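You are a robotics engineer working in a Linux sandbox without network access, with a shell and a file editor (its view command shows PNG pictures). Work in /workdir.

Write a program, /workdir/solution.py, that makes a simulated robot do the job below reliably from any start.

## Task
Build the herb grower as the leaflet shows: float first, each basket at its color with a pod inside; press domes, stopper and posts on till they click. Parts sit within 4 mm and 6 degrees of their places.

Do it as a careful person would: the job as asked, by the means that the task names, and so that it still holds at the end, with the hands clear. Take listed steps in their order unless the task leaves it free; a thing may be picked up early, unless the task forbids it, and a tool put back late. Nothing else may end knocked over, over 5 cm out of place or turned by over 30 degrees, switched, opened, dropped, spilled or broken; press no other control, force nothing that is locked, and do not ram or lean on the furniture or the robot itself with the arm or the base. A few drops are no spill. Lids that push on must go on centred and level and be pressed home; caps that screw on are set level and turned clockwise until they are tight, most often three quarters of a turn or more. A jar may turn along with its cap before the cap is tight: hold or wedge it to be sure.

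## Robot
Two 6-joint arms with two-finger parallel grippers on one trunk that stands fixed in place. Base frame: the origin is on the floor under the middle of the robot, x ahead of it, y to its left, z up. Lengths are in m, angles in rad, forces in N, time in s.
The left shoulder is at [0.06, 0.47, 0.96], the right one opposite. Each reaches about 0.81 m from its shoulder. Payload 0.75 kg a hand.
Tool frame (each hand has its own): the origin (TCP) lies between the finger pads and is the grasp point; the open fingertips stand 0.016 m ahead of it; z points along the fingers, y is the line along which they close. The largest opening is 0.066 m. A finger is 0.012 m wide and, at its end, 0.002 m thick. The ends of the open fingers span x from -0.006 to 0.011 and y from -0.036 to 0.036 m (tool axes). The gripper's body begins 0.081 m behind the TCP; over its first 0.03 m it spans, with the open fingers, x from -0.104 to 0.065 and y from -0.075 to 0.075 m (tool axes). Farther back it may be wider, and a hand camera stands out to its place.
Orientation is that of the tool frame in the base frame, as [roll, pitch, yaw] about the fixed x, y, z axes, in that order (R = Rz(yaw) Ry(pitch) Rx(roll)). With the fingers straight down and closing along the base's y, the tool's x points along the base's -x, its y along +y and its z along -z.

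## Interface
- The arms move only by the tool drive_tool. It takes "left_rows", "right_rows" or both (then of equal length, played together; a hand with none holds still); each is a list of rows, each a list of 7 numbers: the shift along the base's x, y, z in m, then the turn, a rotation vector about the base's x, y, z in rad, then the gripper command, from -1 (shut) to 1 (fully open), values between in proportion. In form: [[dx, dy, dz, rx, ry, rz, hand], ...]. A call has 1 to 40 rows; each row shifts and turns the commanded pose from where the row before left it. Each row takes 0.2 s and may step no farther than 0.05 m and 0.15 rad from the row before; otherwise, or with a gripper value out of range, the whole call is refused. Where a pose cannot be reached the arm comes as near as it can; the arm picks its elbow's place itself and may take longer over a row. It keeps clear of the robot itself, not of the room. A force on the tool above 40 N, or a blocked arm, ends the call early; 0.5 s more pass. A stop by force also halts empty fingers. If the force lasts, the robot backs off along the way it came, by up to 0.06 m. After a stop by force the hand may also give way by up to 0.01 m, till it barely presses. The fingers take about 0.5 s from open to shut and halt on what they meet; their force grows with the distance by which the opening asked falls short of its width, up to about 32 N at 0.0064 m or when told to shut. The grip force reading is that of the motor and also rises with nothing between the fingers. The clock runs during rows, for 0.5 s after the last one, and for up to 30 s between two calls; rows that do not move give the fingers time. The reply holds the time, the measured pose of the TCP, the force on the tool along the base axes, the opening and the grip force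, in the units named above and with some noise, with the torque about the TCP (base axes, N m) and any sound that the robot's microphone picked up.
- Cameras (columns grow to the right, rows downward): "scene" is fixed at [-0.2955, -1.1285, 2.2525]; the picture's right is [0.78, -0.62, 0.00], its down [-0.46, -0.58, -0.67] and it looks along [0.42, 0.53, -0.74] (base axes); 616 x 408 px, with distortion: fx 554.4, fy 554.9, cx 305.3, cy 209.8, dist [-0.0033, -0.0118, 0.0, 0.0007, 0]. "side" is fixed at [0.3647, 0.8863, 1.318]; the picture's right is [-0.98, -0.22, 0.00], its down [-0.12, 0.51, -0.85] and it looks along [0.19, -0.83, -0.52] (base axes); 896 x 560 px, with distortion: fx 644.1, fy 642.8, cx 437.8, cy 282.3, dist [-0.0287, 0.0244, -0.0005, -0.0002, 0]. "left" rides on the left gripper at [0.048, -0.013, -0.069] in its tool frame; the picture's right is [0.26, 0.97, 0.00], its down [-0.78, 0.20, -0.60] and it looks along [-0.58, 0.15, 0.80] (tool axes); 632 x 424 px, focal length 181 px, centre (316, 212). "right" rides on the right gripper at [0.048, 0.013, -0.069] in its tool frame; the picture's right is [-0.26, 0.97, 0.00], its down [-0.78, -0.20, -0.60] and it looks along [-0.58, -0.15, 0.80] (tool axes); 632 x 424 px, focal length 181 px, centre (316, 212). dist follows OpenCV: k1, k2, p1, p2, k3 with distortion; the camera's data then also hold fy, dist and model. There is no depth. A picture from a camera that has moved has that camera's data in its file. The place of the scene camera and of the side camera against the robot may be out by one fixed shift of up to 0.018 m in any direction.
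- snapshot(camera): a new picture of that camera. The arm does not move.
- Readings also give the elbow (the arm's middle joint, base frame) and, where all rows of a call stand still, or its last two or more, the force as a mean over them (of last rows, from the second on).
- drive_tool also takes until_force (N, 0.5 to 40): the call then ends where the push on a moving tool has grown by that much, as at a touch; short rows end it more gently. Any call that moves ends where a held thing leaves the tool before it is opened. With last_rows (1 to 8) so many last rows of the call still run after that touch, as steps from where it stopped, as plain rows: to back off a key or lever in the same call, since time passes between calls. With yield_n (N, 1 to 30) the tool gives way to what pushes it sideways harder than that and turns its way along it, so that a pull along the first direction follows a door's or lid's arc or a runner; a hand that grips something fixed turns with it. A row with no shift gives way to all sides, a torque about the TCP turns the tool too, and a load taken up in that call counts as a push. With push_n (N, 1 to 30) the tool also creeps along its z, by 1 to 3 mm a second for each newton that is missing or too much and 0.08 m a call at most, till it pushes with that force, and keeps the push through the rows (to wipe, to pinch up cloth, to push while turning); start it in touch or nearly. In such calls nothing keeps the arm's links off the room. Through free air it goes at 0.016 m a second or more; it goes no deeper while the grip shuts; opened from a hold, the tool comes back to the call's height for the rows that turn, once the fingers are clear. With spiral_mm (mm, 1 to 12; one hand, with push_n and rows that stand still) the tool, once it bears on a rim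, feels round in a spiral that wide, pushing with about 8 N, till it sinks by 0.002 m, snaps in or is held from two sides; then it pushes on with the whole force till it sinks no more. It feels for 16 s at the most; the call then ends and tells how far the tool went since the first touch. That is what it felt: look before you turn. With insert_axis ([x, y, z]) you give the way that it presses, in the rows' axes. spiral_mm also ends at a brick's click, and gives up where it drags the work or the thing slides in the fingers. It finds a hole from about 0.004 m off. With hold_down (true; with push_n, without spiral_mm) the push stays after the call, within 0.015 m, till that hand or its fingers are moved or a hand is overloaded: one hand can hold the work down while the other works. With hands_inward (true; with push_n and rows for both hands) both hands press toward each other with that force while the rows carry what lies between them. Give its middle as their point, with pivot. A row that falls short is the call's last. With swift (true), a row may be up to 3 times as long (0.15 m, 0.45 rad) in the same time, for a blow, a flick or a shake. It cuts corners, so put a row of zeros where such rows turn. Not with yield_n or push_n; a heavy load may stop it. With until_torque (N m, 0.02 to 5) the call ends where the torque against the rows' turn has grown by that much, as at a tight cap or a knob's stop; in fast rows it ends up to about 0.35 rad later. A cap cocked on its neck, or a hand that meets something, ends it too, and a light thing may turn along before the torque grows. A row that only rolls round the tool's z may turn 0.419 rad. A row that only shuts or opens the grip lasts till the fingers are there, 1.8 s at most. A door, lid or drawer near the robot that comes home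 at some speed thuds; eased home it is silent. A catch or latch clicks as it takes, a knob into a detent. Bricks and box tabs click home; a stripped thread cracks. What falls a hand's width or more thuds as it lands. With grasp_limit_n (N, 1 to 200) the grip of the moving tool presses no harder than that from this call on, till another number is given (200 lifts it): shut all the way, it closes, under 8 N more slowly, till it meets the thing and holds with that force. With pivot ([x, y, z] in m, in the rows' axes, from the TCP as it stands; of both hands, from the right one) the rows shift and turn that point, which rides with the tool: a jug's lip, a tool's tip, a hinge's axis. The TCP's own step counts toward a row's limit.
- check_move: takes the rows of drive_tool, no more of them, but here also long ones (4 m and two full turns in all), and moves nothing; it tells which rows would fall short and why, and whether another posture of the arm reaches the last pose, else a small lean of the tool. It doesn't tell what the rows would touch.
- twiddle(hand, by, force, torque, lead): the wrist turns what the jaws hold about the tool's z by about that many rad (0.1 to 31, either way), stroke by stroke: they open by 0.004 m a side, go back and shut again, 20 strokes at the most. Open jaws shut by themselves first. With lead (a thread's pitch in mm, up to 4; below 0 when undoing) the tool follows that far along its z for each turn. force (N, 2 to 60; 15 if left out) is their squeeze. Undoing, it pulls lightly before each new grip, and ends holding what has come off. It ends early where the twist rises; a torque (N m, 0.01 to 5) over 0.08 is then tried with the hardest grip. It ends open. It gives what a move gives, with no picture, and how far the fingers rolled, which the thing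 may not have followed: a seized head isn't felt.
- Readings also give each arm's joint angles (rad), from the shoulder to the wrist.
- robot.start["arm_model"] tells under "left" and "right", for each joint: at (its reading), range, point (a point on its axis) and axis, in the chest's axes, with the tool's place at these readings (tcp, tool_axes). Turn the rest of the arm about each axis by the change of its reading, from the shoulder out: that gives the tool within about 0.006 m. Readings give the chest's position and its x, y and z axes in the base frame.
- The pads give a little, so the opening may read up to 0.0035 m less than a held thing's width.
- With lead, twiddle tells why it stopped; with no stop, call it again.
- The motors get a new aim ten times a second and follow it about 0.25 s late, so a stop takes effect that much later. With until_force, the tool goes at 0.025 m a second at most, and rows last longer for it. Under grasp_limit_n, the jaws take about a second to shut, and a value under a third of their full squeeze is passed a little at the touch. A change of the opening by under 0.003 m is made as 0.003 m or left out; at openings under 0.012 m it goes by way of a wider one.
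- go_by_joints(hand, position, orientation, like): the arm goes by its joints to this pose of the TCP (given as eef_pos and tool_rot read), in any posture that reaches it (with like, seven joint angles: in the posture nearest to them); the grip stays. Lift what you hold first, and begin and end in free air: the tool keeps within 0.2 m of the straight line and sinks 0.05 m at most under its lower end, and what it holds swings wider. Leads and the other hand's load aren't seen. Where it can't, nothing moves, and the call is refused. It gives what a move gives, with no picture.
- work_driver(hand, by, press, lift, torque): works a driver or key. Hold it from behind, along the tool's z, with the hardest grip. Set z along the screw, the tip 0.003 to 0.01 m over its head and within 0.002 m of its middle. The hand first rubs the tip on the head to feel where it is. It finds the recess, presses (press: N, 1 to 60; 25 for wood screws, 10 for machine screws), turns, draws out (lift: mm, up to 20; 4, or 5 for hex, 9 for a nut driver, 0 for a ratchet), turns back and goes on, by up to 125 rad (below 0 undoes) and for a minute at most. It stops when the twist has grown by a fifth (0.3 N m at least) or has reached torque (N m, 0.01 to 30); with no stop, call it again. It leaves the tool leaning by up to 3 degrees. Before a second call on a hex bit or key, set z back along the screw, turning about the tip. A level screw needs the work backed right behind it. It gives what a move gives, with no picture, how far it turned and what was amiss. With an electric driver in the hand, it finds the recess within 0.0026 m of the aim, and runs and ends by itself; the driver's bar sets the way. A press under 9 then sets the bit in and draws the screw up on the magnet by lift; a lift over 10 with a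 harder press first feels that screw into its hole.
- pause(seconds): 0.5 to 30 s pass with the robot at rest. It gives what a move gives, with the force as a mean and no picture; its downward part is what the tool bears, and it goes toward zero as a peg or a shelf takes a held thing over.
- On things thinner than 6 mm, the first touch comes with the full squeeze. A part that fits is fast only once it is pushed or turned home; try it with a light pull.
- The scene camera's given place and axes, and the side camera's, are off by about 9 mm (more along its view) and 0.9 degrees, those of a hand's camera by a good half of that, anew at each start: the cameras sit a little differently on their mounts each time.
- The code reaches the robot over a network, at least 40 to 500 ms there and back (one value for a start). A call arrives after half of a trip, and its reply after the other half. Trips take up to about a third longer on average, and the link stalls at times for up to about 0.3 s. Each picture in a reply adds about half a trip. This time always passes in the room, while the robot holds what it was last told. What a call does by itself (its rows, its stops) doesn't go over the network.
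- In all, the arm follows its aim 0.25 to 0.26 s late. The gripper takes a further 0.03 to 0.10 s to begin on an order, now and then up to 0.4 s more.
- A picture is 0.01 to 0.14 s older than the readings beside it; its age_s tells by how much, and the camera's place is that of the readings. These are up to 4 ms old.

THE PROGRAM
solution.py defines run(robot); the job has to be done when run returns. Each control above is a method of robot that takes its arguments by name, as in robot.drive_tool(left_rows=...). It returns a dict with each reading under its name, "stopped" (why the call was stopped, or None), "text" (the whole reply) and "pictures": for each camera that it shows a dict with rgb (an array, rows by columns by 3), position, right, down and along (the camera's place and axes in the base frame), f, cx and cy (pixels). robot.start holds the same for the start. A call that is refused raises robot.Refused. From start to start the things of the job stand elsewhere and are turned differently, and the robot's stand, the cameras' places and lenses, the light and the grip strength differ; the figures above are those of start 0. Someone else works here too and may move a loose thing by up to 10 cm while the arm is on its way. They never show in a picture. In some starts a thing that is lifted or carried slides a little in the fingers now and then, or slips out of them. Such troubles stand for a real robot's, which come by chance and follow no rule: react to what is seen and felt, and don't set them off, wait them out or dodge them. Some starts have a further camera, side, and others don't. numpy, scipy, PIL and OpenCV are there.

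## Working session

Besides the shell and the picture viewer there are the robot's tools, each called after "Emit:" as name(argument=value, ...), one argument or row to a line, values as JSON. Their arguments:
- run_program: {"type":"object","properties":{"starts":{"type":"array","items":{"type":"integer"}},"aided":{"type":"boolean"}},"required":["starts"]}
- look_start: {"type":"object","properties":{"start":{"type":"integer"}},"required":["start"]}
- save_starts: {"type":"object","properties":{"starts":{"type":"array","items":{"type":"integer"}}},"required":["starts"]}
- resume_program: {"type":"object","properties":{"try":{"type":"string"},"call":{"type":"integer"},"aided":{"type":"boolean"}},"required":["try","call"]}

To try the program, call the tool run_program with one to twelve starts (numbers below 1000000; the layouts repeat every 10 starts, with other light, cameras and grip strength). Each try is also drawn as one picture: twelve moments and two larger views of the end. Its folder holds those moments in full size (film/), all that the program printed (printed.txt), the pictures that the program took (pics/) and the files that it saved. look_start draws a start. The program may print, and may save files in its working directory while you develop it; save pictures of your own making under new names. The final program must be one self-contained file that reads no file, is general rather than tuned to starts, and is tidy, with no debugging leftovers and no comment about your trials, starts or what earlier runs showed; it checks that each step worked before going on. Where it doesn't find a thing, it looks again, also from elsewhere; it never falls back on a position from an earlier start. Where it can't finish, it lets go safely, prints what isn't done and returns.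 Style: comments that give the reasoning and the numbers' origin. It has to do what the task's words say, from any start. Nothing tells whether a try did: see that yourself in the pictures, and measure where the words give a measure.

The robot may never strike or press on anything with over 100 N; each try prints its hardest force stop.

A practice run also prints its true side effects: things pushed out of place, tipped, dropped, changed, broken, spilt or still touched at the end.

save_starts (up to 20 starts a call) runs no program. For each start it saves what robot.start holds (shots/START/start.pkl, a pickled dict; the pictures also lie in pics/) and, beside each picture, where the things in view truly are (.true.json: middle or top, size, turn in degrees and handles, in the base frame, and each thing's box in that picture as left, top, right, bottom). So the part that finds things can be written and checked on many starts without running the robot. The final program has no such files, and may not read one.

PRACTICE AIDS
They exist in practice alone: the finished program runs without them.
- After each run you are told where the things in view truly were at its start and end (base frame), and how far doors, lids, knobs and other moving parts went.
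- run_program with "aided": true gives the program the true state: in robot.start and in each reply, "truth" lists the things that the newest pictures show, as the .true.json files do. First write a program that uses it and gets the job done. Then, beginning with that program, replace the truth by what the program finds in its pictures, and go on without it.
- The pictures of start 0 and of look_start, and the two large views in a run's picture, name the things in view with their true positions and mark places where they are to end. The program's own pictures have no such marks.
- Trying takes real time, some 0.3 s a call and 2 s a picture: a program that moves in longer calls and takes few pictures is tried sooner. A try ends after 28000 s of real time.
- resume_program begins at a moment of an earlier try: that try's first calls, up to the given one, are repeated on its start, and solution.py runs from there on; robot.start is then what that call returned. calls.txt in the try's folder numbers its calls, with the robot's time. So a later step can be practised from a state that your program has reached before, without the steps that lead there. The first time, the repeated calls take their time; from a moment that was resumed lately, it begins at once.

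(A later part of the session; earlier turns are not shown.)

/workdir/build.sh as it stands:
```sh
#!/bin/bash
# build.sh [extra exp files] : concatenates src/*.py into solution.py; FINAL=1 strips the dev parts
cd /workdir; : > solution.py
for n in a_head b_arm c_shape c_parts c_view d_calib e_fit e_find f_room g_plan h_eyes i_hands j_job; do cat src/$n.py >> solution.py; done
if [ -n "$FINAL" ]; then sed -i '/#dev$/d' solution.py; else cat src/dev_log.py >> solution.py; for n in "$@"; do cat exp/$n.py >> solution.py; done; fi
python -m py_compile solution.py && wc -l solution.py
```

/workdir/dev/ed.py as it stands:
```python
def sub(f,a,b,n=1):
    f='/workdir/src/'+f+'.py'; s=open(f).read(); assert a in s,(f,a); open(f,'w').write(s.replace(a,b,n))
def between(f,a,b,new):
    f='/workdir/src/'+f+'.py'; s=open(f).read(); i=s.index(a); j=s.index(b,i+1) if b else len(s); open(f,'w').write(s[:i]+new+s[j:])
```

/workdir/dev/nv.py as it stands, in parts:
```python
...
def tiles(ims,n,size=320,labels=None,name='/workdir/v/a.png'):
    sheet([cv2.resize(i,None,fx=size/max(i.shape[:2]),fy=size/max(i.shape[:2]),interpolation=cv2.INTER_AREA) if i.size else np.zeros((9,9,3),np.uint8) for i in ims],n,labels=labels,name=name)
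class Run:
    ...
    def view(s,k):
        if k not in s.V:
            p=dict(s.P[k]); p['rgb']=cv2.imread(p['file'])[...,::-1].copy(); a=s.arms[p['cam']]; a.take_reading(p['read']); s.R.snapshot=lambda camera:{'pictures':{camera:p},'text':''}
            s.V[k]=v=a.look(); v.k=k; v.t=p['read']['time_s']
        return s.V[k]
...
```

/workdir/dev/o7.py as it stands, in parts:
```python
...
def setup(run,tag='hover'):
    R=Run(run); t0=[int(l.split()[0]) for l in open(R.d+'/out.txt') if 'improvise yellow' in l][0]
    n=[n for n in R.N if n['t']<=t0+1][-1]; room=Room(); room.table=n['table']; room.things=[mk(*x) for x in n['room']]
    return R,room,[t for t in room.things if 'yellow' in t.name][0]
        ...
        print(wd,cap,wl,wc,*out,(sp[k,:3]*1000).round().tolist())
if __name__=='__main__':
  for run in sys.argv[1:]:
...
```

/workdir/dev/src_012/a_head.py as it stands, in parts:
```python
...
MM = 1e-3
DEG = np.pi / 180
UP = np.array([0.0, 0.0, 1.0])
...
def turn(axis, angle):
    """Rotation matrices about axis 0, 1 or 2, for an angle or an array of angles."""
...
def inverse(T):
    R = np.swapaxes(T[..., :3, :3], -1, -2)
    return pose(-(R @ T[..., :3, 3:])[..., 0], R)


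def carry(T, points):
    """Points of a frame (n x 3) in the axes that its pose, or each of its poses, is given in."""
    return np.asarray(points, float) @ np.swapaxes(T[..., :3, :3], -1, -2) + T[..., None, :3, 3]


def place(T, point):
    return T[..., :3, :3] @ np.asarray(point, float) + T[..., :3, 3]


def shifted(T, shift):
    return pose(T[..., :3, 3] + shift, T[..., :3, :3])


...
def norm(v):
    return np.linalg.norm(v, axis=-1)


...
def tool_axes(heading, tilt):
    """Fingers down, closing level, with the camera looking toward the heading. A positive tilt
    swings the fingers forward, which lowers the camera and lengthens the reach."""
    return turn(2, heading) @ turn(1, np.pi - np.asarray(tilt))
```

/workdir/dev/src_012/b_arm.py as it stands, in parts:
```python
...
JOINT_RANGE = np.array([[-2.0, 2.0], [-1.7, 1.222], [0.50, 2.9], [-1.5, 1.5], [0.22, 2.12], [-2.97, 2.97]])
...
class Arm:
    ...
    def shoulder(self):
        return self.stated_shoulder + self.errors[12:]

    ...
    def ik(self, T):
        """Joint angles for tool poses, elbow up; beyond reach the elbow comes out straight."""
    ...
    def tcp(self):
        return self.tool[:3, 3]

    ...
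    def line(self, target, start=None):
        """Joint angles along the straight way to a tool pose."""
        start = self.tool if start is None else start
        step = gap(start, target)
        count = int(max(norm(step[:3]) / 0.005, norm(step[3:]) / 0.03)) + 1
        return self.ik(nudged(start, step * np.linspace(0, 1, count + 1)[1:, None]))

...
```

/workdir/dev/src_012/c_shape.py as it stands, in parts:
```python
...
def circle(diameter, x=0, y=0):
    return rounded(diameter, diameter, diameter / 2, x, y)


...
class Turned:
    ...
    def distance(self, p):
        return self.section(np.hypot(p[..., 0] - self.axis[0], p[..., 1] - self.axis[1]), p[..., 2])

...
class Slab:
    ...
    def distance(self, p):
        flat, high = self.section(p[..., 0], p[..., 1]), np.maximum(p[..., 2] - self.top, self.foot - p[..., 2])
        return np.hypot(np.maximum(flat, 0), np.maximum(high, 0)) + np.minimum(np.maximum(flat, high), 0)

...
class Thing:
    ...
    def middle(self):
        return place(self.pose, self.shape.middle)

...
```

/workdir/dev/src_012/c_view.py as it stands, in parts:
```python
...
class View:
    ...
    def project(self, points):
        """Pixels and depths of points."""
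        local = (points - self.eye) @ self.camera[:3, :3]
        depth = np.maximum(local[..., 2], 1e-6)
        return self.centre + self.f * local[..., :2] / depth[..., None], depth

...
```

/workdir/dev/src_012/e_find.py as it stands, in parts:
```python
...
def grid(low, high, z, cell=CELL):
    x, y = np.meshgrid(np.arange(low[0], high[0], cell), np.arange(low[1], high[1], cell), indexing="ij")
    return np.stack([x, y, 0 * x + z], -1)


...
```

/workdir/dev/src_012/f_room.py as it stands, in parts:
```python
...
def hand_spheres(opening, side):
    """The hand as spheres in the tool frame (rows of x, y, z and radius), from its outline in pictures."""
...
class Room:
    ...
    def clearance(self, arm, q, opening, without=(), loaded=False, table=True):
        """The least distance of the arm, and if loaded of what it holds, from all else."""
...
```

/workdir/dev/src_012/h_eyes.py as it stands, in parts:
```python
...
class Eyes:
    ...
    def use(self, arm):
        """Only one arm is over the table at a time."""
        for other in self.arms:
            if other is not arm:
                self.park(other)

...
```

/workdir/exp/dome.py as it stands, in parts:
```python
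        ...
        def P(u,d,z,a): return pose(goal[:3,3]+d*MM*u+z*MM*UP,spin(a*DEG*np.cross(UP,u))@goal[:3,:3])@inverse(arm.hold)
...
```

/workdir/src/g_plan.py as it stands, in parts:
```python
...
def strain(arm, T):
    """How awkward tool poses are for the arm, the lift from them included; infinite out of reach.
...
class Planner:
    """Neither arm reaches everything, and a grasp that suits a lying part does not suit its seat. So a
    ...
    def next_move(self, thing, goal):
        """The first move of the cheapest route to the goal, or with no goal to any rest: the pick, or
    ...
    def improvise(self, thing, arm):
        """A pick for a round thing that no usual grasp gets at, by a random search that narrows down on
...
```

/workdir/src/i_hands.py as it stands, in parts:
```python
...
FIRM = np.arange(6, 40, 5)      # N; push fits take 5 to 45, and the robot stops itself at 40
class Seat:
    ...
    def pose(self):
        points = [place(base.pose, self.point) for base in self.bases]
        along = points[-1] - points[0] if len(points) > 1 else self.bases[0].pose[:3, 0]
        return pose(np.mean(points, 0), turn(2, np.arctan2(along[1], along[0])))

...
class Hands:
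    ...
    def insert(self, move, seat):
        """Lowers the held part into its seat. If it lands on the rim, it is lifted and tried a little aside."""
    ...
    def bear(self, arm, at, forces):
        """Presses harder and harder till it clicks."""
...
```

```bash
cd /workdir && python - <<'E'
import sys; sys.path.insert(0,'dev')
from ed import *
between('i_hands',"        sits = -4 * MM < arm.tcp[2]","        # Unless it has clicked","""        high = arm.tcp[2] - target[2, 3]
        sits = -4 * MM < high < 7 * MM
        if sits:
            # One that may be cocked gets only the first two pushes, or it would spring off.
            self.bear(arm, place(inverse(target) @ thing.pose, thing.shape.height * UP), FIRM if high < 3.5 * MM else FIRM[:2])
""")
E
./build.sh; grep -h -B8 "pushed dome" runs/013_start82/out.txt | cut -c1-150 | tail -12; cat dev/nv.py; for s in 012_start64 012_start74 013_start84 013_start94 013_start104 011_start54; do echo $s; grep -n "improvise" runs/$s/out.txt; done
```

```text
2299 solution.py
882 press 11 [ 0.1 -1.2 -1.3 -0.9  2.1 -2.3] [10.2, 13.9, 21.5] 0.0
884 pushed dome [ 0.1  0.2  1.7  9.  -3.1  1.3]
--
1010   [109] push
1014 lower 3.0 5.51 [ 0.4 -0.1  5.5  3.9 -1.1 -4. ] [3.7, 3.0, 6.5]
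1015 lower -3.0 6.03 [  1.    1.8   6.   12.3 -12.4   4.2] [4.8, 5.9, 15.5]
1017 press 6 [-1.1 -0.7 -0.7 -4.8  1.9  1.5] [4.9, 5.8, 16.8] 0.0
1018 press 11 [-1.9 -0.2 -0.7  1.2 10.   8.3] [-3.1, -3.0, 20.5] 0.0
1020 press 16 [-5.  -1.3 -3.9 -7.9 17.  -0.2] [4.5, 6.1, 29.0] 0.0
1022    ! 493 heard: snap | stopped in row 7 (right hand): the force on the tool passed its limit at 151 N (the readings are from after the stop); the
1022 press 21 [  3.3 -10.6  -7.8 -13.4  32.9 -29.4] [-0.8, -4.8, 4.8] 0.0
1023 pushed dome [  3.4  -8.2  -1.5  -5.7  17.  -19.6]
# note viewer / replay: N=Run('008_start39'); N.view(k) = View of picture k; N.show([note numbers])
import sys,os,pickle,time
sys.path.insert(0,'/workdir/dev'); sys.path.insert(0,'/workdir')
import util; from util import sheet
from core import load,FakeRobot
exec(load('a_head','b_arm','c_shape','c_parts','c_view','d_calib','e_fit','e_find','f_room','g_plan','h_eyes','i_hands'))
np.set_printoptions(precision=1,suppress=True,linewidth=200)
def say(*a): print(*[round(float(x),2) if isinstance(x,(float,np.floating)) else x for x in a])
def note(*a): pass
SHP={'trough':TROUGH,'deck':DECK,'lamp bar':LAMP,'float':FLOAT,'stopper':STOPPER,'pod':POD,'dome':DOME,'post':POST,'small tray':SMALL_TRAY,'large tray':LARGE_TRAY,'leaflet':LEAFLET}
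PT={'trough':['white'],'deck':['bamboo'],'lamp bar':['white'],'float':['cork','orange'],'stopper':['blue'],'pod':['peat'],'dome':['clear'],'post':[],'small tray':['grey','clear'],'large tray':['grey','clear','bamboo'],'leaflet':['white']}
TN={'stoneware trough':'trough','level float':'float','planting deck':'deck','peat pod':'pod','humidity dome':'dome'}
def mk(n,T): return Thing(n,SHP.get(n,BASKET),PT.get(n,[n.split()[0]]),T)
def draw(v,things,others=(),k=3,box=None):
    im=cv2.resize(v.rgb,None,fx=k,fy=k,interpolation=cv2.INTER_CUBIC); im=(255*(im/255.)**.8).astype(np.uint8)
    cs,_=cv2.findContours(cv2.resize(v.clear,None,fx=k,fy=k,interpolation=0),cv2.RETR_LIST,1); cv2.drawContours(im,cs,-1,(255,0,255),1)
    for t in things:
        p,n=v.edges(t,[*things,*others])
        if len(p)==0: continue
        uv=v.project(p)[0]; off,sure,sc=v.steps_near(p,n,1)
        for a,o,s in zip(uv,off,sure): cv2.circle(im,tuple(np.int32((a+.5)*k*8-4)),10,(0,255,0) if abs(o)<1 and s>.5 else (255,255,0) if s>.5 else (0,200,255),-1,cv2.LINE_AA,3)
    if box is not None:
        t=things[0] if box is True or isinstance(box,(int,float)) else box; m=8 if box is True or not isinstance(box,(int,float)) else box
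        uv=v.project(carry(t.pose,t.shape.skin))[0]; lo=np.clip(uv.min(0)-m,0,[600,400]).astype(int)*k; hi=np.clip(uv.max(0)+m,20,[632,424]).astype(int)*k; im=im[lo[1]:hi[1],lo[0]:hi[0]]
    return im
def tiles(ims,n,size=320,labels=None,name='/workdir/v/a.png'):
    sheet([cv2.resize(i,None,fx=size/max(i.shape[:2]),fy=size/max(i.shape[:2]),interpolation=cv2.INTER_AREA) if i.size else np.zeros((9,9,3),np.uint8) for i in ims],n,labels=labels,name=name)
class Run:
    def __init__(s,d):
        s.d=d if '/' in d else '/workdir/runs/'+d; s.L=util.calls(s.d); s.P=util.pics(s.d,load=False); s.R=FakeRobot(s.L[0][2]); s.arms={h:Arm(s.R,h) for h in('left','right')}; s.N=[]; s.V={}
        if os.path.exists(s.d+'/notes.pkl'):
            f=open(s.d+'/notes.pkl','rb')
            while True:
                try: s.N.append(pickle.load(f))
                except Exception: break
        for h,a in s.arms.items(): a.camera_shifts=[]
        for n in s.N:
            c=[k for k in range(max(0,n['pic']-25),min(n['pic']+1,len(s.P)))]
            n['k']=min(c,key=lambda k:np.abs(np.delete(s.P[k]['read'][s.P[k]['cam']+'_joint angles'],2)-n['read']).max()-1e-4*k); a=s.arms[s.P[n['k']]['cam']]; a.errors=n['errors']; a.paints=n['paints'] if 'paints' in n else np.float32(np.array(list(PAINTS.values()))+np.r_[n['white'],0,0,0])
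    def view(s,k):
        if k not in s.V:
            p=dict(s.P[k]); p['rgb']=cv2.imread(p['file'])[...,::-1].copy(); a=s.arms[p['cam']]; a.take_reading(p['read']); s.R.snapshot=lambda camera:{'pictures':{camera:p},'text':''}
            s.V[k]=v=a.look(); v.k=k; v.t=p['read']['time_s']
        return s.V[k]
    def find(s,tag='',name='',t0=0,t1=1e9): return [n for n in s.N if tag in n['tag'] and t0<=n['t']<=t1 and (not name or any(name in x for x,_ in n['things'][:1]))]
    def scene(s,n):
        v=s.view(n['k']); T=[mk(*x) for x in n['things']]; O=[mk(*x) for x in n['room'] if not any(x[0]==y[0] and norm(x[1][:3,3]-y[1][:3,3])<.004 for y in n['things'])]; return v,T,O
    def pic(s,n,box=None):
        v,T,O=s.scene(n); return draw(v,T,O,box=box)
    def truth(s,k,name):
        return [t for t in s.P[k]['truth'] or [] if name.split()[0] in t['name']]
def show(items,n=4,size=380,box=None):
    tiles([r.pic(x,box) for r,x in items],n,size,[f"{r.d[-2:]} t{x['t']:.0f} k{x['k']} {x['tag']}" for r,x in items])
def tname(n): return {'trough':'stoneware trough','float':'level float','deck':'planting deck','pod':'peat pod','dome':'humidity dome'}.get(n,n.replace(' basket',' seed basket'))
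def nearest_truth(L,t):
    c=[x for x in L or [] if x['name']==tname(t.name)]
    return min(c,key=lambda x:norm(t.middle-x['centre'])) if c else None
def tcentre(t): return t.middle-(.003+.001)*t.pose[:3,2]*(t.shape is DECK)-.001*t.pose[:3,2]*(t.shape in(TROUGH,LAMP))*0
def gauge(r,arm):
    """rigid map from my frame to the true one, from all close looks of this arm"""
    A=[];B=[]
    for n in r.N:
        if n['tag'] in('inspect','hover','set down','stock') and (r.P[n['k']]['cam']==arm or n['tag']=='stock'):
            for x in (n['things'] if n['tag']!='stock' else n['room']):
                t=mk(*x); tr=nearest_truth(r.P[n['k']]['truth'] if n['tag']!='stock' else r.L[0][2]['truth'],t)
                if tr and tr['tilt']<3 and norm(t.middle-tr['centre'])<.02 and (n['tag']!='stock' or (t.middle[1]>-.05)==(arm=='left')): A.append(tcentre(t)); B.append(tr['centre'])
    A,B=np.array(A),np.array(B); m=A.mean(0); J=np.concatenate([np.tile(np.eye(3),(len(A),1,1)),np.cross(np.eye(3)[None],(A-m)[:,None]).transpose(0,2,1)],2).reshape(-1,6)
    x=np.linalg.solve(J.T@J+np.diag([0,0,0,.05,.05,.003]),J.T@(B-A).ravel()); return nudged(pose(m),x)@pose(-m),np.std((B-A).ravel()-J@x)
def recal(r):
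    import pickle; E=pickle.load(open('/workdir/dev/cal.pkl','rb'))[r.d.split('/')[-1]]
    for a,e in zip(r.arms.values(),E): a.errors=e
    r.V={}
012_start64
296:694 improvise yellow basket [10.  6. -5. 16. 16. 43. 52. 45.] 4.8
012_start74
407:970 improvise yellow basket [ 9.  6. -4. 16. 15. 43. 53. 42.] 3.5
419:995 improvise yellow basket [ 24.   5.   2.  10.  -8.   2. -73.  36.] -inf
420:995 improvise yellow basket [ 52.   6.   6.  12. -40.   5.  -1.  21.] -inf
425:1002 improvise yellow basket [42.  1.  3. 12. 47.  3. 76. 48.] -inf
426:1002 improvise yellow basket [ 46.   2.  -4.  11. -50.   4. -40.  27.] -inf
431:1009 improvise yellow basket [ 51.   3.  -3.  12.  40.  26. -71.  24.] -inf
432:1009 improvise yellow basket [ 26.   5.   2.  11. -63.   3. -53.  66.] -inf
437:1016 improvise yellow basket [40.  4.  0. 16. -8. 10.  3. 54.] -inf
438:1016 improvise yellow basket [53.  5.  1. 13. 12.  6. 87. 63.] -inf
443:1022 improvise yellow basket [  8.   1.  -4.  14.  -6.   9. -60.  30.] -inf
444:1022 improvise yellow basket [ 28.   6.   1.  11. -13.  23.  17.  33.] -inf
449:1028 improvise yellow basket [11.  4. -5. 13. 33. 50. 11. 36.] -inf
450:1028 improvise yellow basket [ 52.   5.   3.  13. -80.  10.  44.  60.] -inf
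455:1035 improvise yellow basket [ 10.   1.  -2.  10.  27.  58. -88.  24.] -inf
456:1035 improvise yellow basket [ 40.   3.  -4.  10.  -6.  27. -53.  51.] -inf
461:1041 improvise yellow basket [  8.   0.   1.  12.  -3.  64. -30.  36.] -inf
462:1041 improvise yellow basket [  8.   3.   1.  13. -98.  39.  67.  60.] -inf
467:1047 improvise yellow basket [ 27.   1.  -1.  10. -29.  19.  16.  30.] -inf
468:1047 improvise yellow basket [ 10.   0.  -2.  11. -27.   5.  11.  24.] -inf
013_start84
234:559 improvise yellow basket [10.  5. -1. 16. 18. 43. 57. 36.] 2.8
013_start94
236:575 improvise yellow basket [10.  5. -0. 16. 34. 58. 49. 27.] 0.8
246:599 improvise yellow basket [  5.  -0.  -0.  13.  21.  51. -33.  33.] -11.5
247:599 improvise yellow basket [ 52.   6.   1.  12. -40.   5.  -1.  21.] -inf
253:607 improvise yellow basket [42.  1.  1. 12. 44.  3. 76. 48.] -inf
254:607 improvise yellow basket [ 46.   2.  -1.  11. -47.   4. -40.  27.] -inf
260:613 improvise yellow basket [ 51.   3.  -1.  12.  39.  26. -71.  24.] -inf
261:613 improvise yellow basket [ 26.   5.   0.  11. -56.   3. -53.  66.] -inf
267:619 improvise yellow basket [40.  4.  0. 16.  3. 10.  3. 54.] -inf
268:619 improvise yellow basket [53.  5.  0. 13. -0.  6. 87. 63.] -inf
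274:625 improvise yellow basket [  8.   1.  -1.  14.   4.   9. -60.  30.] -inf
275:625 improvise yellow basket [ 28.   6.   0.  11. -19.  23.  17.  33.] -inf
281:632 improvise yellow basket [11.  4. -1. 13. 33. 50. 11. 36.] -inf
282:632 improvise yellow basket [ 52.   5.   1.  13. -70.  10.  44.  60.] -inf
288:638 improvise yellow basket [ 10.   1.  -1.  10.  29.  58. -88.  24.] -inf
289:638 improvise yellow basket [ 40.   3.  -1.  10. -14.  27. -53.  51.] -inf
295:644 improvise yellow basket [  8.   0.   0.  12.   6.  64. -30.  36.] -inf
296:644 improvise yellow basket [  8.   3.   0.  13. -83.  39.  67.  60.] -inf
302:649 improvise yellow basket [ 27.   1.  -0.  10. -13.  19.  16.  30.] -inf
303:649 improvise yellow basket [ 10.   0.  -1.  11. -29.   5.  11.  24.] -inf
013_start104
248:660 improvise yellow basket [11.  6. -1. 16. 23. 44. 58. 36.] 2.8
263:698 improvise yellow basket [ 24.   5.   0.  10.  -3.   2. -73.  36.] -inf
264:698 improvise yellow basket [ 52.   6.   1.  12. -42.   5.  -1.  21.] -inf
269:706 improvise yellow basket [42.  1.  1. 12. 39.  3. 76. 48.] -inf
270:706 improvise yellow basket [ 46.   2.  -1.  11. -49.   4. -40.  27.] -inf
275:713 improvise yellow basket [ 51.   3.  -1.  12.  34.  26. -71.  24.] -inf
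276:713 improvise yellow basket [ 26.   5.   0.  11. -59.   3. -53.  66.] -inf
281:720 improvise yellow basket [40.  4.  0. 16. -3. 10.  3. 54.] -inf
282:720 improvise yellow basket [53.  5.  0. 13. -2.  6. 87. 63.] -inf
287:726 improvise yellow basket [  8.   1.  -1.  14.  -1.   9. -60.  30.] -inf
288:726 improvise yellow basket [ 28.   6.   0.  11. -21.  23.  17.  33.] -inf
293:733 improvise yellow basket [11.  4. -1. 13. 28. 50. 11. 36.] -inf
294:733 improvise yellow basket [ 52.   5.   1.  13. -72.  10.  44.  60.] -inf
299:739 improvise yellow basket [ 10.   1.  -1.  10.  24.  58. -88.  24.] -inf
300:739 improvise yellow basket [ 40.   3.  -1.  10. -16.  27. -53.  51.] -inf
305:745 improvise yellow basket [ 8. -0.  1. 16. 19. 52. 70. 27.] 0.3
314:767 improvise yellow basket [  8.   3.   0.  13. -25.  39.  67.  60.] -inf
315:767 improvise yellow basket [ 27.   1.  -0.  10. -77.  19.  16.  30.] -inf
011_start54
```

Emit:
look_start(
  start=4,
)

```text
time_s: 0.0
left_eef_pos: [0.3859, 0.158, 0.9696]
left_tool_rot: [3.129, -0.011, 3.138]
left_wrist_force: [-0.1, 0.5, 0.0]
left_ft_torque: [0.03, 0.02, 0.01]
left_grip_width: 0.066
left_grip_force: 0.0
left_joint angles: [0.764, 0.351, 0.0, 1.395, 0.0, 1.414, 0.759]
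left_elbow: [0.1748, 0.36, 1.2209]
right_eef_pos: [0.3222, -0.1444, 1.0025]
right_tool_rot: [-3.133, -0.007, -3.138]
right_wrist_force: [0.4, 0.9, -0.4]
right_ft_torque: [-0.01, 0.0, -0.04]
right_grip_width: 0.066
right_grip_force: 0.1
right_joint angles: [0.892, 0.218, 0.0, 1.48, 0.0, 1.457, 0.888]
right_elbow: [0.1368, -0.374, 1.2399]
chest position: [0.0, -0.0001, 0.96]
chest axes: [[1.0, 0.0, 0.0], [0.0, 1.0, 0.0], [0.0, 0.0, 1.0]]
pictures: runs/014_start4/pics/000_scene.png, runs/014_start4/pics/000_right.png, runs/014_start4/pics/000_left.png, runs/014_start4/pics/000_side.png
```

```bash
cd /workdir/dev && cat > p4.py <<'E'
from o7 import *
import matplotlib; matplotlib.use('Agg'); import matplotlib.pyplot as plt
fig,ax=plt.subplots(1,3,figsize=(18,7))
for a,run in zip(ax,sys.argv[1:]):
    R,room,th=setup(run); arm=R.arms['right']
    for t in room.things:
        p=carry(t.pose,t.shape.lines[:,:3]); a.scatter(p[:,0],p[:,1],s=3,c=p[:,2],vmin=.74,vmax=.83)
    an=np.linspace(-.6,.9,50)
    for r in (.70,.747): a.plot(arm.shoulder[0]+r*np.cos(an),arm.shoulder[1]+r*np.sin(an),'r',lw=.5)
    a.set_xlim(th.middle[0]-.15,th.middle[0]+.08); a.set_ylim(th.middle[1]-.14,th.middle[1]+.14); a.set_aspect('equal'); a.set_title(run); a.grid()
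    print(run,th.middle*1000,th.pose[:3,2]*100,norm((th.middle-arm.shoulder)[:2])*1000, arm.shoulder*1000, room.table*1000)
plt.tight_layout(); plt.savefig('/workdir/v/a.png',dpi=80)
E
python p4.py 013_start104 013_start84 012_start74; grep -l "improvise yellow" ../runs/01[0-3]*/out.txt
```

```text
../runs/010_start40/out.txt
../runs/010_start44/out.txt
../runs/010_start49/out.txt
../runs/010_start50/out.txt
../runs/012_start64/out.txt
../runs/012_start69/out.txt
../runs/012_start70/out.txt
../runs/012_start74/out.txt
../runs/013_start104/out.txt
../runs/013_start79/out.txt
../runs/013_start80/out.txt
../runs/013_start84/out.txt
../runs/013_start94/out.txtTraceback (most recent call last):
  File "/workdir/dev/p4.py", line 2, in <module>
    import matplotlib; matplotlib.use('Agg'); import matplotlib.pyplot as plt
    ^^^^^^^^^^^^^^^^^
ModuleNotFoundError: No module named 'matplotlib'
```

View /workdir/runs/014_start4/pics/000_scene.png

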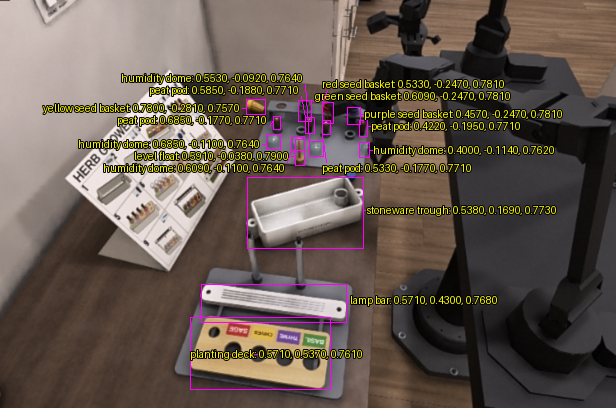

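```bash
cd /workdir/dev && cat > p4.py <<'E'
from o7 import *
def top(room,th,arm,T=None,op=None,label=''):
    im=np.full((560,480,3),255,np.uint8); c=th.middle
    def px(p): p=np.atleast_2d(p); return np.int32(np.c_[240-(p[:,1]-c[1])*2000,200-(p[:,0]-c[0])*2000])
    for t in room.things:
        p=carry(t.pose,t.shape.lines[:,:3])
        for q,z in zip(px(p),p[:,2]): k=np.clip((z-.74)/.06,0,1); cv2.circle(im,tuple(map(int,q)),1,(int(255*k),100,int(255*(1-k))),-1)
    an=np.linspace(-.6,.9,150)
    for r in (.70,.747): cv2.polylines(im,[px(arm.shoulder+r*turn(2,an)[:,:,0])],0,(0,160,0))
    if T is not None:
        sp=hand_spheres(op,arm.side); p=carry(T,sp[:,:3])
        for q,r in zip(px(p),sp[:,3]): cv2.circle(im,tuple(map(int,q)),int(r*2000),(0,0,0),1)
    cv2.putText(im,label,(5,15),0,.5,(0,0,0)); return im
if __name__=='__main__':
  ims=[]
  for run in sys.argv[1:]:
    R,room,th=setup(run); arm=R.arms['right']; ims.append(top(room,th,arm,label=run))
    print(run,th.middle*1000,th.pose[:3,2]*100,norm((th.middle-arm.shoulder)[:2])*1000, arm.shoulder*1000, room.table*1000)
  tiles(ims,3,560)
E
python p4.py 013_start104 013_start84 012_start74 012_start69 013_start80 013_start79
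```

```text
013_start104 [ 784.2 -284.8  759.8] [ 94.6 -18.3  26.6] 747.3034286996087 [  60.3 -470.2  960.1] 741.2733181879125
013_start84 [ 784.7 -286.3  759.8] [ 94.3 -19.4  27.1] 747.4728692999329 [  60.2 -470.3  960.2] 741.0414261738249
012_start74 [ 783.8 -285.6  760. ] [ 94.9 -17.2  26.5] 746.7284796430986 [  60.2 -470.   959.9] 740.9288592292031
012_start69 [ 756.6 -328.8  755.7] [70.1 64.4 30.6] 710.5911089880973 [  60.2 -469.9  960. ] 737.010881468141
013_start80 [ 776.1 -341.7  759.4] [ 89.7 -34.2  28.1] 727.4736277259601 [  60.  -469.9  959.9] 739.9975910884125
013_start79 [ 758.1 -328.2  756.6] [67.2 65.7 34.2] 711.8650330713457 [  60.4 -469.5  960.2] 737.7098628768771
```

View /workdir/v/a.png

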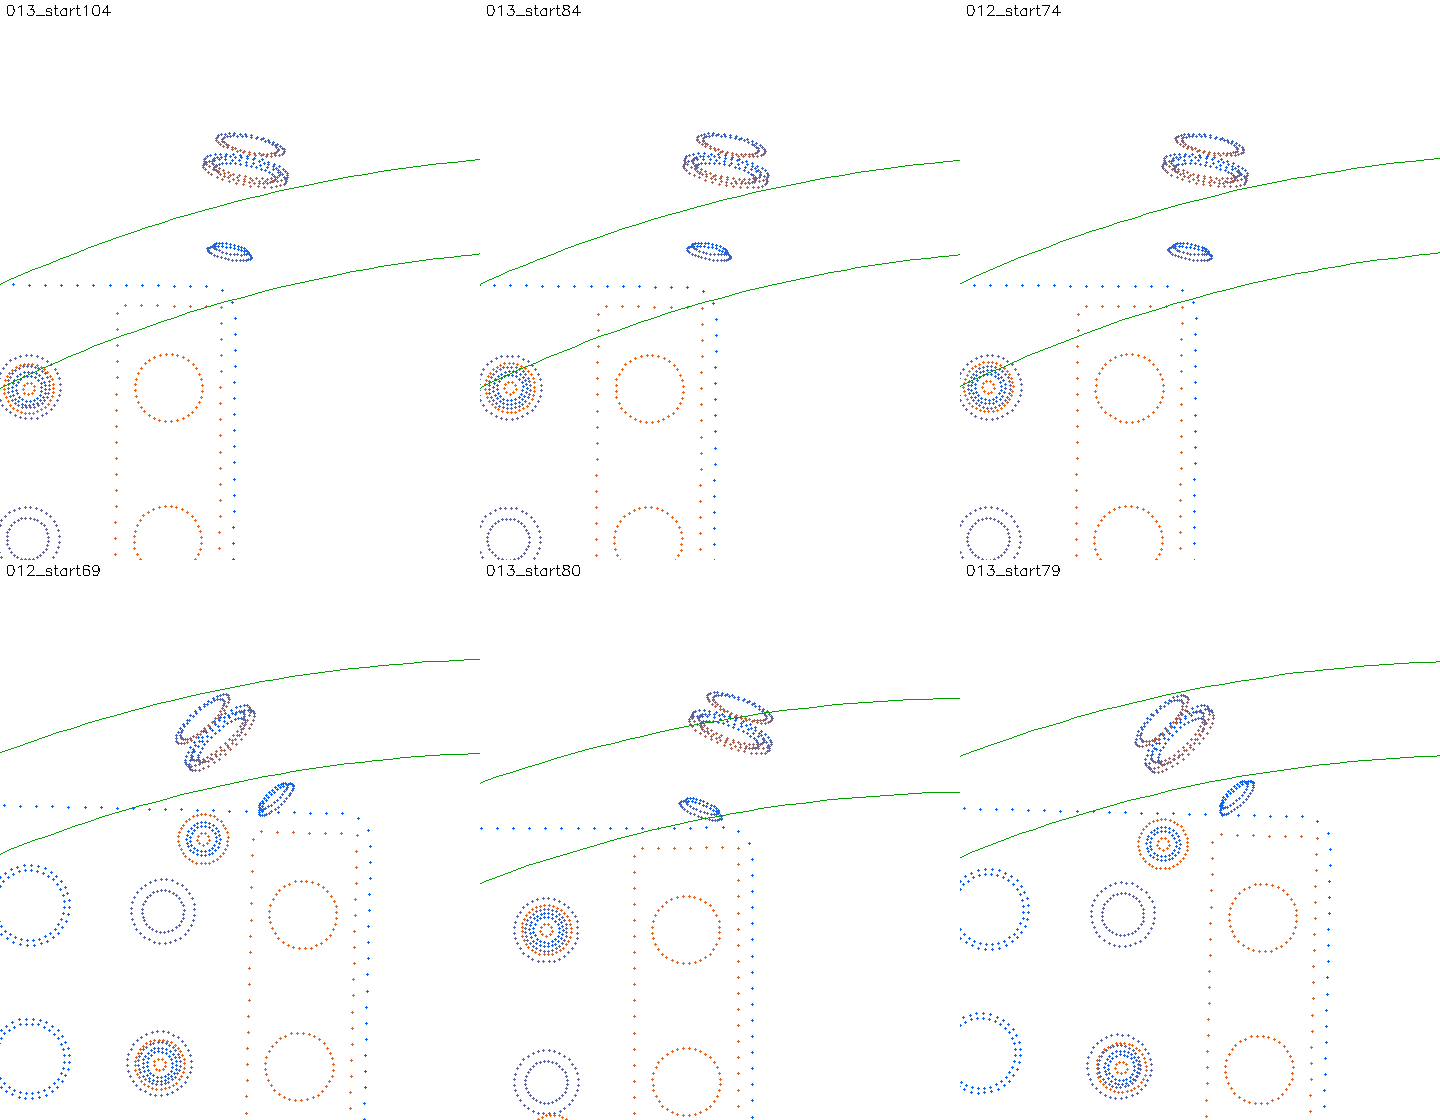

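```bash
cd /workdir/dev && cat > p5.py <<'E'
from p4 import *
X={'012_start64':[10,6,-5,16,16,43,52,45],'012_start74':[9,6,-4,16,15,43,53,42],'013_start84':[10,5,-1,16,18,43,57,36],'013_start104':[11,6,-1,16,23,44,58,36]}
for run,x in X.items():
    R,room,th=setup(run); arm=R.arms['right']; x=np.array(x,float)
    Rm=tool_axes(x[4]*DEG,x[5]*DEG)@turn(2,x[6]*DEG); T=pose(place(th.pose,x[0]*MM*UP)-Rm@x[1:4]*MM,Rm)
    print(run,arm.ik(T)*100,'slope',Rm[2,1])
    for op in (x[7],30,24):
        sp=hand_spheres(op*MM,arm.side); d=room.distance(carry(T,sp[:,:3]),[th],table=False)-sp[:,3]; k=np.argsort(d)[:2]; print('  ',op,d[k]*1000,(sp[k,:3]*1000).round().tolist(),'table',(carry(T,sp[:,:3])[:,2]-sp[:,3]-room.table).min()*1000)
E
python p5.py; cd ..; cat dev/cl.py; python dev/cl.py 013_start104 660 690 yellow | cut -c1-220
```

```text
012_start64 [ 25.6 121.6  65.7   3.2  51.8  86.3] slope 0.5374220416713981
   45.0 [4.3 6.8] [[52.0, 13.0, -80.0], [16.0, 30.0, -30.0]] table 4.425870436089996
   30 [1.9 4.3] [[16.0, 23.0, -30.0], [52.0, 13.0, -80.0]] table 8.456535748625482
   24 [0.2 4.3] [[16.0, 20.0, -30.0], [52.0, 13.0, -80.0]] table 10.068801873639677
012_start74 [ 25.6 121.1  67.3   0.8  50.7  91.4] slope 0.5446681081399308
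   42.0 [2.9 5.1] [[52.0, 13.0, -80.0], [16.0, 29.0, -30.0]] table 3.538686046993922
   30 [1.6 2.9] [[16.0, 23.0, -30.0], [52.0, 13.0, -80.0]] table 6.806694695833504
   24 [-0.2  2.8] [[16.0, 20.0, -30.0], [18.0, 22.0, -44.0]] table 8.440699020253351
013_start84 [ 24.  121.7  67.1  10.4  50.7  84.9] slope 0.5719719519714634
   36.0 [2.6 3. ] [[52.0, 13.0, -80.0], [16.0, 26.0, -30.0]] table 2.495203948578051
   30 [1.2 2.6] [[16.0, 23.0, -30.0], [52.0, 13.0, -80.0]] table 4.2111198044924025
   24 [-0.4  1.8] [[16.0, 20.0, -30.0], [18.0, 22.0, -44.0]] table 5.927035660406865
013_start104 [ 21.8 122.3  66.5  26.3  50.9  64.9] slope 0.5891037085468781
   36.0 [2.4 2.7] [[52.0, 13.0, -80.0], [16.0, 26.0, -30.0]] table 2.7124103174199776
   30 [1.  2.4] [[16.0, 23.0, -30.0], [52.0, 13.0, -80.0]] table 4.479721443060636
   24 [-0.5  2.4] [[16.0, 20.0, -30.0], [18.0, 22.0, -44.0]] table 6.247032568701183
# cl.py RUN t0 t1 name.. : each call with truth of things
import sys; sys.path.insert(0,'/workdir'); import util, numpy as np
np.set_printoptions(precision=1,suppress=True,linewidth=220)
L=util.calls('/workdir/runs/'+sys.argv[1]); t0,t1=map(float,sys.argv[2:4]); t=0
for i,(nm,kw,rep) in enumerate(L):
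    t=rep.get('time_s',t)
    if t0<=t<=t1:
        h='left' if 'left_rows' in kw or kw.get('camera')=='left' else 'right'; rows=kw.get(h+'_rows',[])
        s=f"{i} {t:.1f} {nm[:5]} {h[0]} n{len(rows)} g{rows[-1][6] if rows else 0:.2f}"
        if h+'_eef_pos' in rep: s+=f" p{np.array(rep[h+'_eef_pos'])*1000} w{rep[h+'_grip_width']*1000:.1f} F{np.array(rep[h+'_wrist_force'])}"
        for n in sys.argv[4:]:
            n,_,k=n.partition('#'); c=[x for x in rep.get('truth') or [] if n in x['name']]
            if c: c=c[int(k or 0)] if len(c)>int(k or 0) else c[-1]; s+=f" | {np.round(np.array(c['centre'])*1000,1)} t{c['tilt']}"
        print(s)
285 660.5 drive r n12 g0.39 p[ 722.  -269.1  868.7] w45.6 F[-19.5 -10.2   2.5] | [ 780. -281.  757.] t77
286 660.5 snaps r n0 g0.00 | [ 780. -281.  757.] t77
287 666.4 drive r n11 g0.09 p[ 757.3 -277.5  823. ] w36.4 F[-3.   0.1  3.9] | [ 780. -281.  757.] t77
288 666.4 snaps r n0 g0.00 | [ 780. -281.  757.] t77
289 668.2 drive r n3 g0.09 p[ 755.5 -279.1  813.7] w36.4 F[3.8 1.4 3.8] | [ 780. -281.  757.] t77
290 670.6 drive r n8 g0.09 p[ 756.2 -279.   765. ] w36.4 F[-21.7  -4.9   6.8] | [ 780. -282.  757.] t77
291 672.2 drive r n4 g0.09 p[ 756.1 -278.9  765.1] w36.4 F[12.4  3.5 -3.4] | [ 780. -282.  757.] t77
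292 673.4 drive r n2 g0.09 p[ 756.  -278.2  764.8] w36.4 F[17.2  2.8 -8.1] | [ 780. -282.  757.] t77
293 675.0 drive r n4 g0.09 p[ 756.3 -277.4  766.6] w36.4 F[ 3.4  0.8 -2.2] | [ 780. -282.  757.] t77
294 676.2 drive r n2 g0.09 p[ 756.3 -277.3  766.8] w36.4 F[18.4  5.  -6.5] | [ 780. -282.  757.] t77
295 677.7 drive r n4 g0.09 p[ 756.7 -276.8  768.8] w36.4 F[-16.3  -3.5   1.1] | [ 780. -282.  757.] t77
296 679.1 drive r n3 g0.09 p[ 757.  -276.9  768.1] w36.4 F[24.2  5.9 -6.9] | [ 780. -281.  757.] t77
297 680.7 drive r n4 g0.09 p[ 757.5 -276.4  770.4] w36.4 F[-16.2  -3.3   1.6] | [ 780. -281.  757.] t77
298 682.1 drive r n3 g0.09 p[ 755.5 -276.8  765.5] w36.4 F[23.7  5.6 -8.6] | [ 780. -281.  757.] t77
299 683.7 drive r n4 g0.09 p[ 754.9 -277.2  764.8] w36.4 F[-5.5 -0.6 -2.1] | [ 780. -281.  757.] t77
300 687.3 drive r n4 g-1.00 p[ 757.  -274.6  770.8] w0.7 F[-5.2 -1.2  0.6] | [ 793. -283.  757.] t77
301 689.1 drive r n4 g0.09 p[ 757.  -274.4  770.9] w35.7 F[-1.4  0.9  0.8] | [ 793. -283.  757.] t77
```

```bash
cd /workdir && for r in 012_start64:694:730 013_start84:559:590 012_start74:970:992; do IFS=: read a b c <<<$r; echo $a; python dev/cl.py $a $b $c yellow | grep drive | cut -c1-150 | sed -n 3,12p; done; cd dev; cat > p6.py <<'E'
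from p4 import *
def fingers(op):
    rows=[]
    for z in np.arange(15,-46,-4):
        back, front = np.interp(z, (-40, 16), (-23, -1.5)), np.interp(z, (-40, 16), (28, 6.5))
        rows+=[(x,y*(op/MM/2+1),z,1) for x in np.linspace(back+1,front-1,5) for y in (1,-1)]
    return np.array(rows)*MM
def search(room,thing,arm,wd,cap,seed=0,sk=.45,ws=3,q5=.22):
        JOINT_RANGE[4,0]=q5
        chance=np.random.default_rng(seed)
        outward = np.arctan2(*(thing.middle - arm.shoulder)[1::-1]) / DEG
        low = np.array([5, -1, -1.5, 9, outward - 45, 0, -100, 30])
        high = np.array([thing.shape.height / MM - 4, 6, 1.5, 16, outward + 45, 65, 100, 50])
        x = chance.uniform(low, high, (40000, 8))
        for narrowing in 0.08 * 0.85 ** np.arange(16):
            x[:, 7] = np.round(x[:, 7] / 3) * 3
            R = tool_axes(x[:, 4] * DEG, x[:, 5] * DEG) @ turn(2, x[:, 6] * DEG)
            T = pose(carry(thing.pose, x[:, :1] * MM * UP) - (R @ x[:, 1:4, None])[..., 0] * MM, R)
            skew, awkward = np.abs(R[:, :, 1] @ thing.pose[:3, 2]), strain(arm, T)
            rm = np.full(len(x), -np.inf)
            for opening in np.unique(x[:, 7]):
                some = np.isfinite(awkward) & (skew < sk) & (x[:, 7] == opening)
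                if some.any():
                    sp=fingers(25*MM)
                    rm[some] = np.min([room.clearance(arm, arm.ik(shifted(T[some], height * UP)), opening * MM) for height in (0.5 * MM, 20 * MM)]+[(room.distance(carry(T[some],sp[:,:3]),[thing])-sp[:,3]).min(-1)], axis=0) / MM
            best = np.argsort(awkward + ws * skew + wd * x[:, 3] - np.minimum(rm, cap))[:60]
            b=best[0]; out=(x[b].round(0),round(rm[b],1),'skew',round(skew[b],2),'slope',round(R[b,2,1],2),'q',arm.ik(T[b]).round(2).tolist(),round(awkward[b],1)); Tb=T[b]; ob=x[b,7]
            x = np.vstack([x[best], np.repeat(x[best], 25, 0) + chance.normal(size=(1500, 8)) * (high - low) * narrowing]); x = np.clip(x, low, high)
        print(wd,cap,sk,*out)
if __name__=='__main__':
  for run in sys.argv[1:]:
    R,room,th=setup(run); print(run,th.middle*1000)
    for a in ((.5,3.5),(.2,5),(1,3.5),(.3,5,0,.7,1)): search(room,th,R.arms['right'],*a)
E
python p6.py 013_start104 012_start69 013_start80
```

```text
012_start64
309 701.8 drive r n2 g0.36 p[ 754.9 -275.3  814.8] w46.2 F[19.5  4.8 -7. ] | [ 780. -281.  757.] t77
310 703.8 drive r n7 g0.36 p[ 755.9 -274.5  769.9] w46.2 F[-23.1  -5.3   6.1] | [ 780. -281.  757.] t77
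311 704.9 drive r n2 g0.36 p[ 755.  -274.   767.5] w46.0 F[ 2.8 -0.1  3.5] | [ 780. -281.  757.] t77
312 707.7 drive r n4 g-1.00 p[ 753.6 -273.3  765.5] w25.1 F[16.6  4.  -0.5] | [ 782. -285.  758.] t78
313 710.0 drive r n8 g-1.00 p[ 754.3 -273.   821.8] w25.1 F[ 1.4  0.6 -6.9] | [ 782. -284.  814.] t78
315 717.2 drive r n25 g-1.00 p[ 611.9 -183.8  869.1] w25.1 F[28.8 11.2 -1.9] | [ 623. -163.  858.] t86
316 722.9 drive r n25 g-1.00 p[ 484.6 -136.9  800.8] w25.1 F[1.7 0.4 4.6] | [ 468. -118.  796.] t75
318 725.2 drive r n5 g-1.00 p[ 484.7 -137.8  793.5] w25.1 F[-10.3  -5.3   3. ] | [ 468. -118.  791.] t73
319 727.3 drive r n7 g-1.00 p[ 484.3 -138.   772.3] w25.1 F[-14.1  -7.    3.8] | [ 467. -119.  770.] t72
320 729.1 drive r n3 g-1.00 p[ 484.7 -137.3  769.3] w24.8 F[-8.  -4.8  6.7] | [ 468. -117.  766.] t75
013_start84
261 567.4 drive r n8 g0.09 p[ 755.  -277.3  765.7] w37.6 F[-21.9  -5.8   7.7] | [ 780. -282.  757.] t77
262 568.7 drive r n4 g0.09 p[ 755.1 -277.2  765.6] w37.6 F[22.9  5.2 -3.8] | [ 780. -282.  757.] t77
263 569.7 drive r n2 g0.09 p[ 755.1 -275.8  765.9] w37.6 F[-18.5  -3.9   4.9] | [ 780. -282.  757.] t77
264 571.0 drive r n4 g0.09 p[ 755.  -275.7  765.7] w37.6 F[24.   6.7 -4.4] | [ 780. -282.  757.] t77
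265 572.0 drive r n2 g0.09 p[ 755.  -275.8  765.8] w37.6 F[-23.9  -6.4   5.3] | [ 780. -282.  757.] t77
266 573.3 drive r n4 g0.09 p[ 755.3 -275.7  765.7] w37.6 F[21.9  5.6 -3.8] | [ 780. -282.  757.] t77
267 574.5 drive r n3 g0.09 p[ 755.1 -275.7  765.8] w37.6 F[-25.4  -6.    6.3] | [ 780. -282.  757.] t77
268 575.8 drive r n4 g0.09 p[ 755.9 -275.6  767. ] w37.6 F[18.3  4.7 -4.2] | [ 780. -282.  757.] t77
269 576.8 drive r n2 g0.09 p[ 755.  -275.6  765.6] w37.2 F[6.8 2.  4.1] | [ 780. -282.  757.] t77
270 578.3 drive r n4 g0.09 p[ 756.2 -275.1  769.4] w37.6 F[-17.1  -3.8   0.1] | [ 780. -281.  757.] t77
012_start74
426 977.4 drive r n3 g0.27 p[ 756.6 -275.9  816. ] w41.9 F[-22.2  -6.7   3.7] | [ 780. -282.  757.] t77
427 978.4 drive r n2 g0.27 p[ 755.3 -275.5  814.5] w41.9 F[30.9  8.7 -8.1] | [ 780. -282.  757.] t77
428 980.5 drive r n7 g0.27 p[ 757.5 -273.3  768.3] w41.9 F[4.2 1.7 2.4] | [ 780. -281.  757.] t77
429 981.6 drive r n2 g0.27 p[ 756.  -274.4  767.3] w41.9 F[30.9  8.7 -9.5] | [ 780. -281.  757.] t77
430 985.2 drive r n4 g-1.00 p[ 758.4 -271.   774.6] w0.0 F[17.1  4.8 -2.1] | [ 791. -281.  757.] t77
431 986.9 drive r n4 g0.27 p[ 758.1 -271.3  773.7] w41.6 F[-18.6  -5.8   1.9] | [ 791. -281.  757.] t77
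432 989.2 drive r n8 g0.27 p[ 757.8 -272.1  825. ] w41.6 F[11.6  3.2 -7.3] | [ 791. -281.  757.] t77
013_start104 [ 784.2 -284.8  759.8]
0.5 3.5 0.45 [13.  6. -1. 16. 30. 49. 67. 36.] 1.9 skew 0.37 slope 0.7 q [0.18, 1.22, 0.73, 0.64, 0.45, 0.35] 2.3
0.2 5 0.45 [15.  6. -1. 16. 29. 49. 67. 36.] 2.0 skew 0.38 slope 0.7 q [0.18, 1.22, 0.73, 0.62, 0.43, 0.37] 2.3
1 3.5 0.45 [10.  5. -1. 10. 25. 48. 67. 33.] -2.4 skew 0.43 slope 0.69 q [0.21, 1.22, 0.73, 0.46, 0.4, 0.58] 2.2
0.3 5 0.7 [21.  6. -1. 16. 16. 47. 63. 42.] 2.5 skew 0.5 slope 0.65 q [0.24, 1.22, 0.69, 0.06, 0.41, 1.01] 2.2
012_start69 [ 756.6 -328.8  755.7]
0.5 3.5 0.45 [ 53.   5.  -1.  12.  -9.  54. -29.  39.] -2.5 skew 0.37 slope -0.39 q [0.33, 1.22, 0.74, -0.94, 0.49, 0.68] 2.6
0.2 5 0.45 [ 53.   6.  -0.  12.  -9.  53. -24.  42.] -2.1 skew 0.43 slope -0.33 q [0.32, 1.22, 0.73, -0.9, 0.49, 0.71] 2.5
1 3.5 0.45 [ 54.   6.  -1.   9.  -7.  53. -22.  42.] -2.3 skew 0.43 slope -0.3 q [0.31, 1.22, 0.74, -0.88, 0.45, 0.7] 2.5
0.3 5 0.7 [ 54.   6.  -1.   9.  -5.  51. -17.  51.] -1.1 skew 0.49 slope -0.23 q [0.31, 1.23, 0.71, -0.75, 0.46, 0.66] 2.4
013_start80 [ 776.1 -341.7  759.4]
0.5 3.5 0.45 [37.  6.  1. 13. 13. 45. 41. 51.] 2.4 skew 0.1 slope 0.47 q [0.15, 1.22, 0.67, 0.12, 0.47, 0.56] 2.1
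0.2 5 0.45 [40.  6.  1. 15. 11. 45. 37. 51.] 3.1 skew 0.06 slope 0.43 q [0.16, 1.22, 0.66, 0.05, 0.48, 0.57] 2.1
1 3.5 0.45 [35.  6.  2.  9. 15. 46. 47. 51.] 0.7 skew 0.16 slope 0.53 q [0.14, 1.22, 0.7, 0.22, 0.43, 0.54] 2.1
0.3 5 0.7 [34.  6. -0. 16. 18. 43. 46. 51.] 3.6 skew 0.1 slope 0.49 q [0.13, 1.22, 0.64, 0.25, 0.54, 0.44] 2.0
```

```bash
cd /workdir/dev && cat > p7.py <<'E'
from p4 import *
R,room,th=setup('013_start104')
ns=[n for n in R.N if n['tag']=='inspect' and 'yellow' in n['things'][0][0]][:2]
ims=[]
for n in ns:
    v=R.view(n['k']); g=grid((.55,-.50),(.90,-.15),room.table,.0007)
    uv=v.project(g.reshape(-1,3))[0].reshape(g.shape[:2]+(2,)).astype(np.float32)
    im=cv2.remap(v.rgb,uv[...,0],uv[...,1],1); 
    if abs(g[1,0,0]-g[0,0,0])<1e-9: im=im.transpose(1,0,2)
    im=np.ascontiguousarray(im[::-1,::-1]); im=(255*(im/255.)**.7).astype(np.uint8)
    for y in (-.3,-.35,-.4,-.45): c=int((-.15-y)/.0007); cv2.line(im,(c,0),(c,499),(0,255,0)); cv2.putText(im,str(y),(c,15),0,.4,(255,255,0))
    ims.append(im)
tiles(ims,2,500)
arm=R.arms['right']; P=Planner(room,list(R.arms.values())); T0=th.pose
apex=place(T0,[0,0,-.0455]); print(apex*1000)
for a in (20,35,50,65,80):
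    th.pose=pose(apex,turn(2,-a*DEG))@pose(-apex)@T0; print(a,th.middle*1000,norm((th.middle-arm.shoulder)[:2])*1000,end=' ')
    try: m=P.next_move(th,None); print('usual',m.cost)
    except Trouble: P.improvise(th,arm)
E
python p7.py
```

```text
[ 713.7 -271.2  740. ]
20 [ 775.3 -308.1  759.8] 733.1667196170316 improvise yellow basket [47. -1.  1. 10. 12. 52. 28. 54.] 3.6
35 [ 763.7 -322.8  759.8] 718.6464304824178 usual 4.093977668208212
50 [ 748.6 -334.   759.8] 701.6595103263274 usual 3.3246160996445724
65 [ 731.2 -340.8  759.8] 683.2259929488398 usual 2.8568760683702745
80 [ 712.5 -343.   759.8] 664.5355304874456 usual 1.9445916612277194
```

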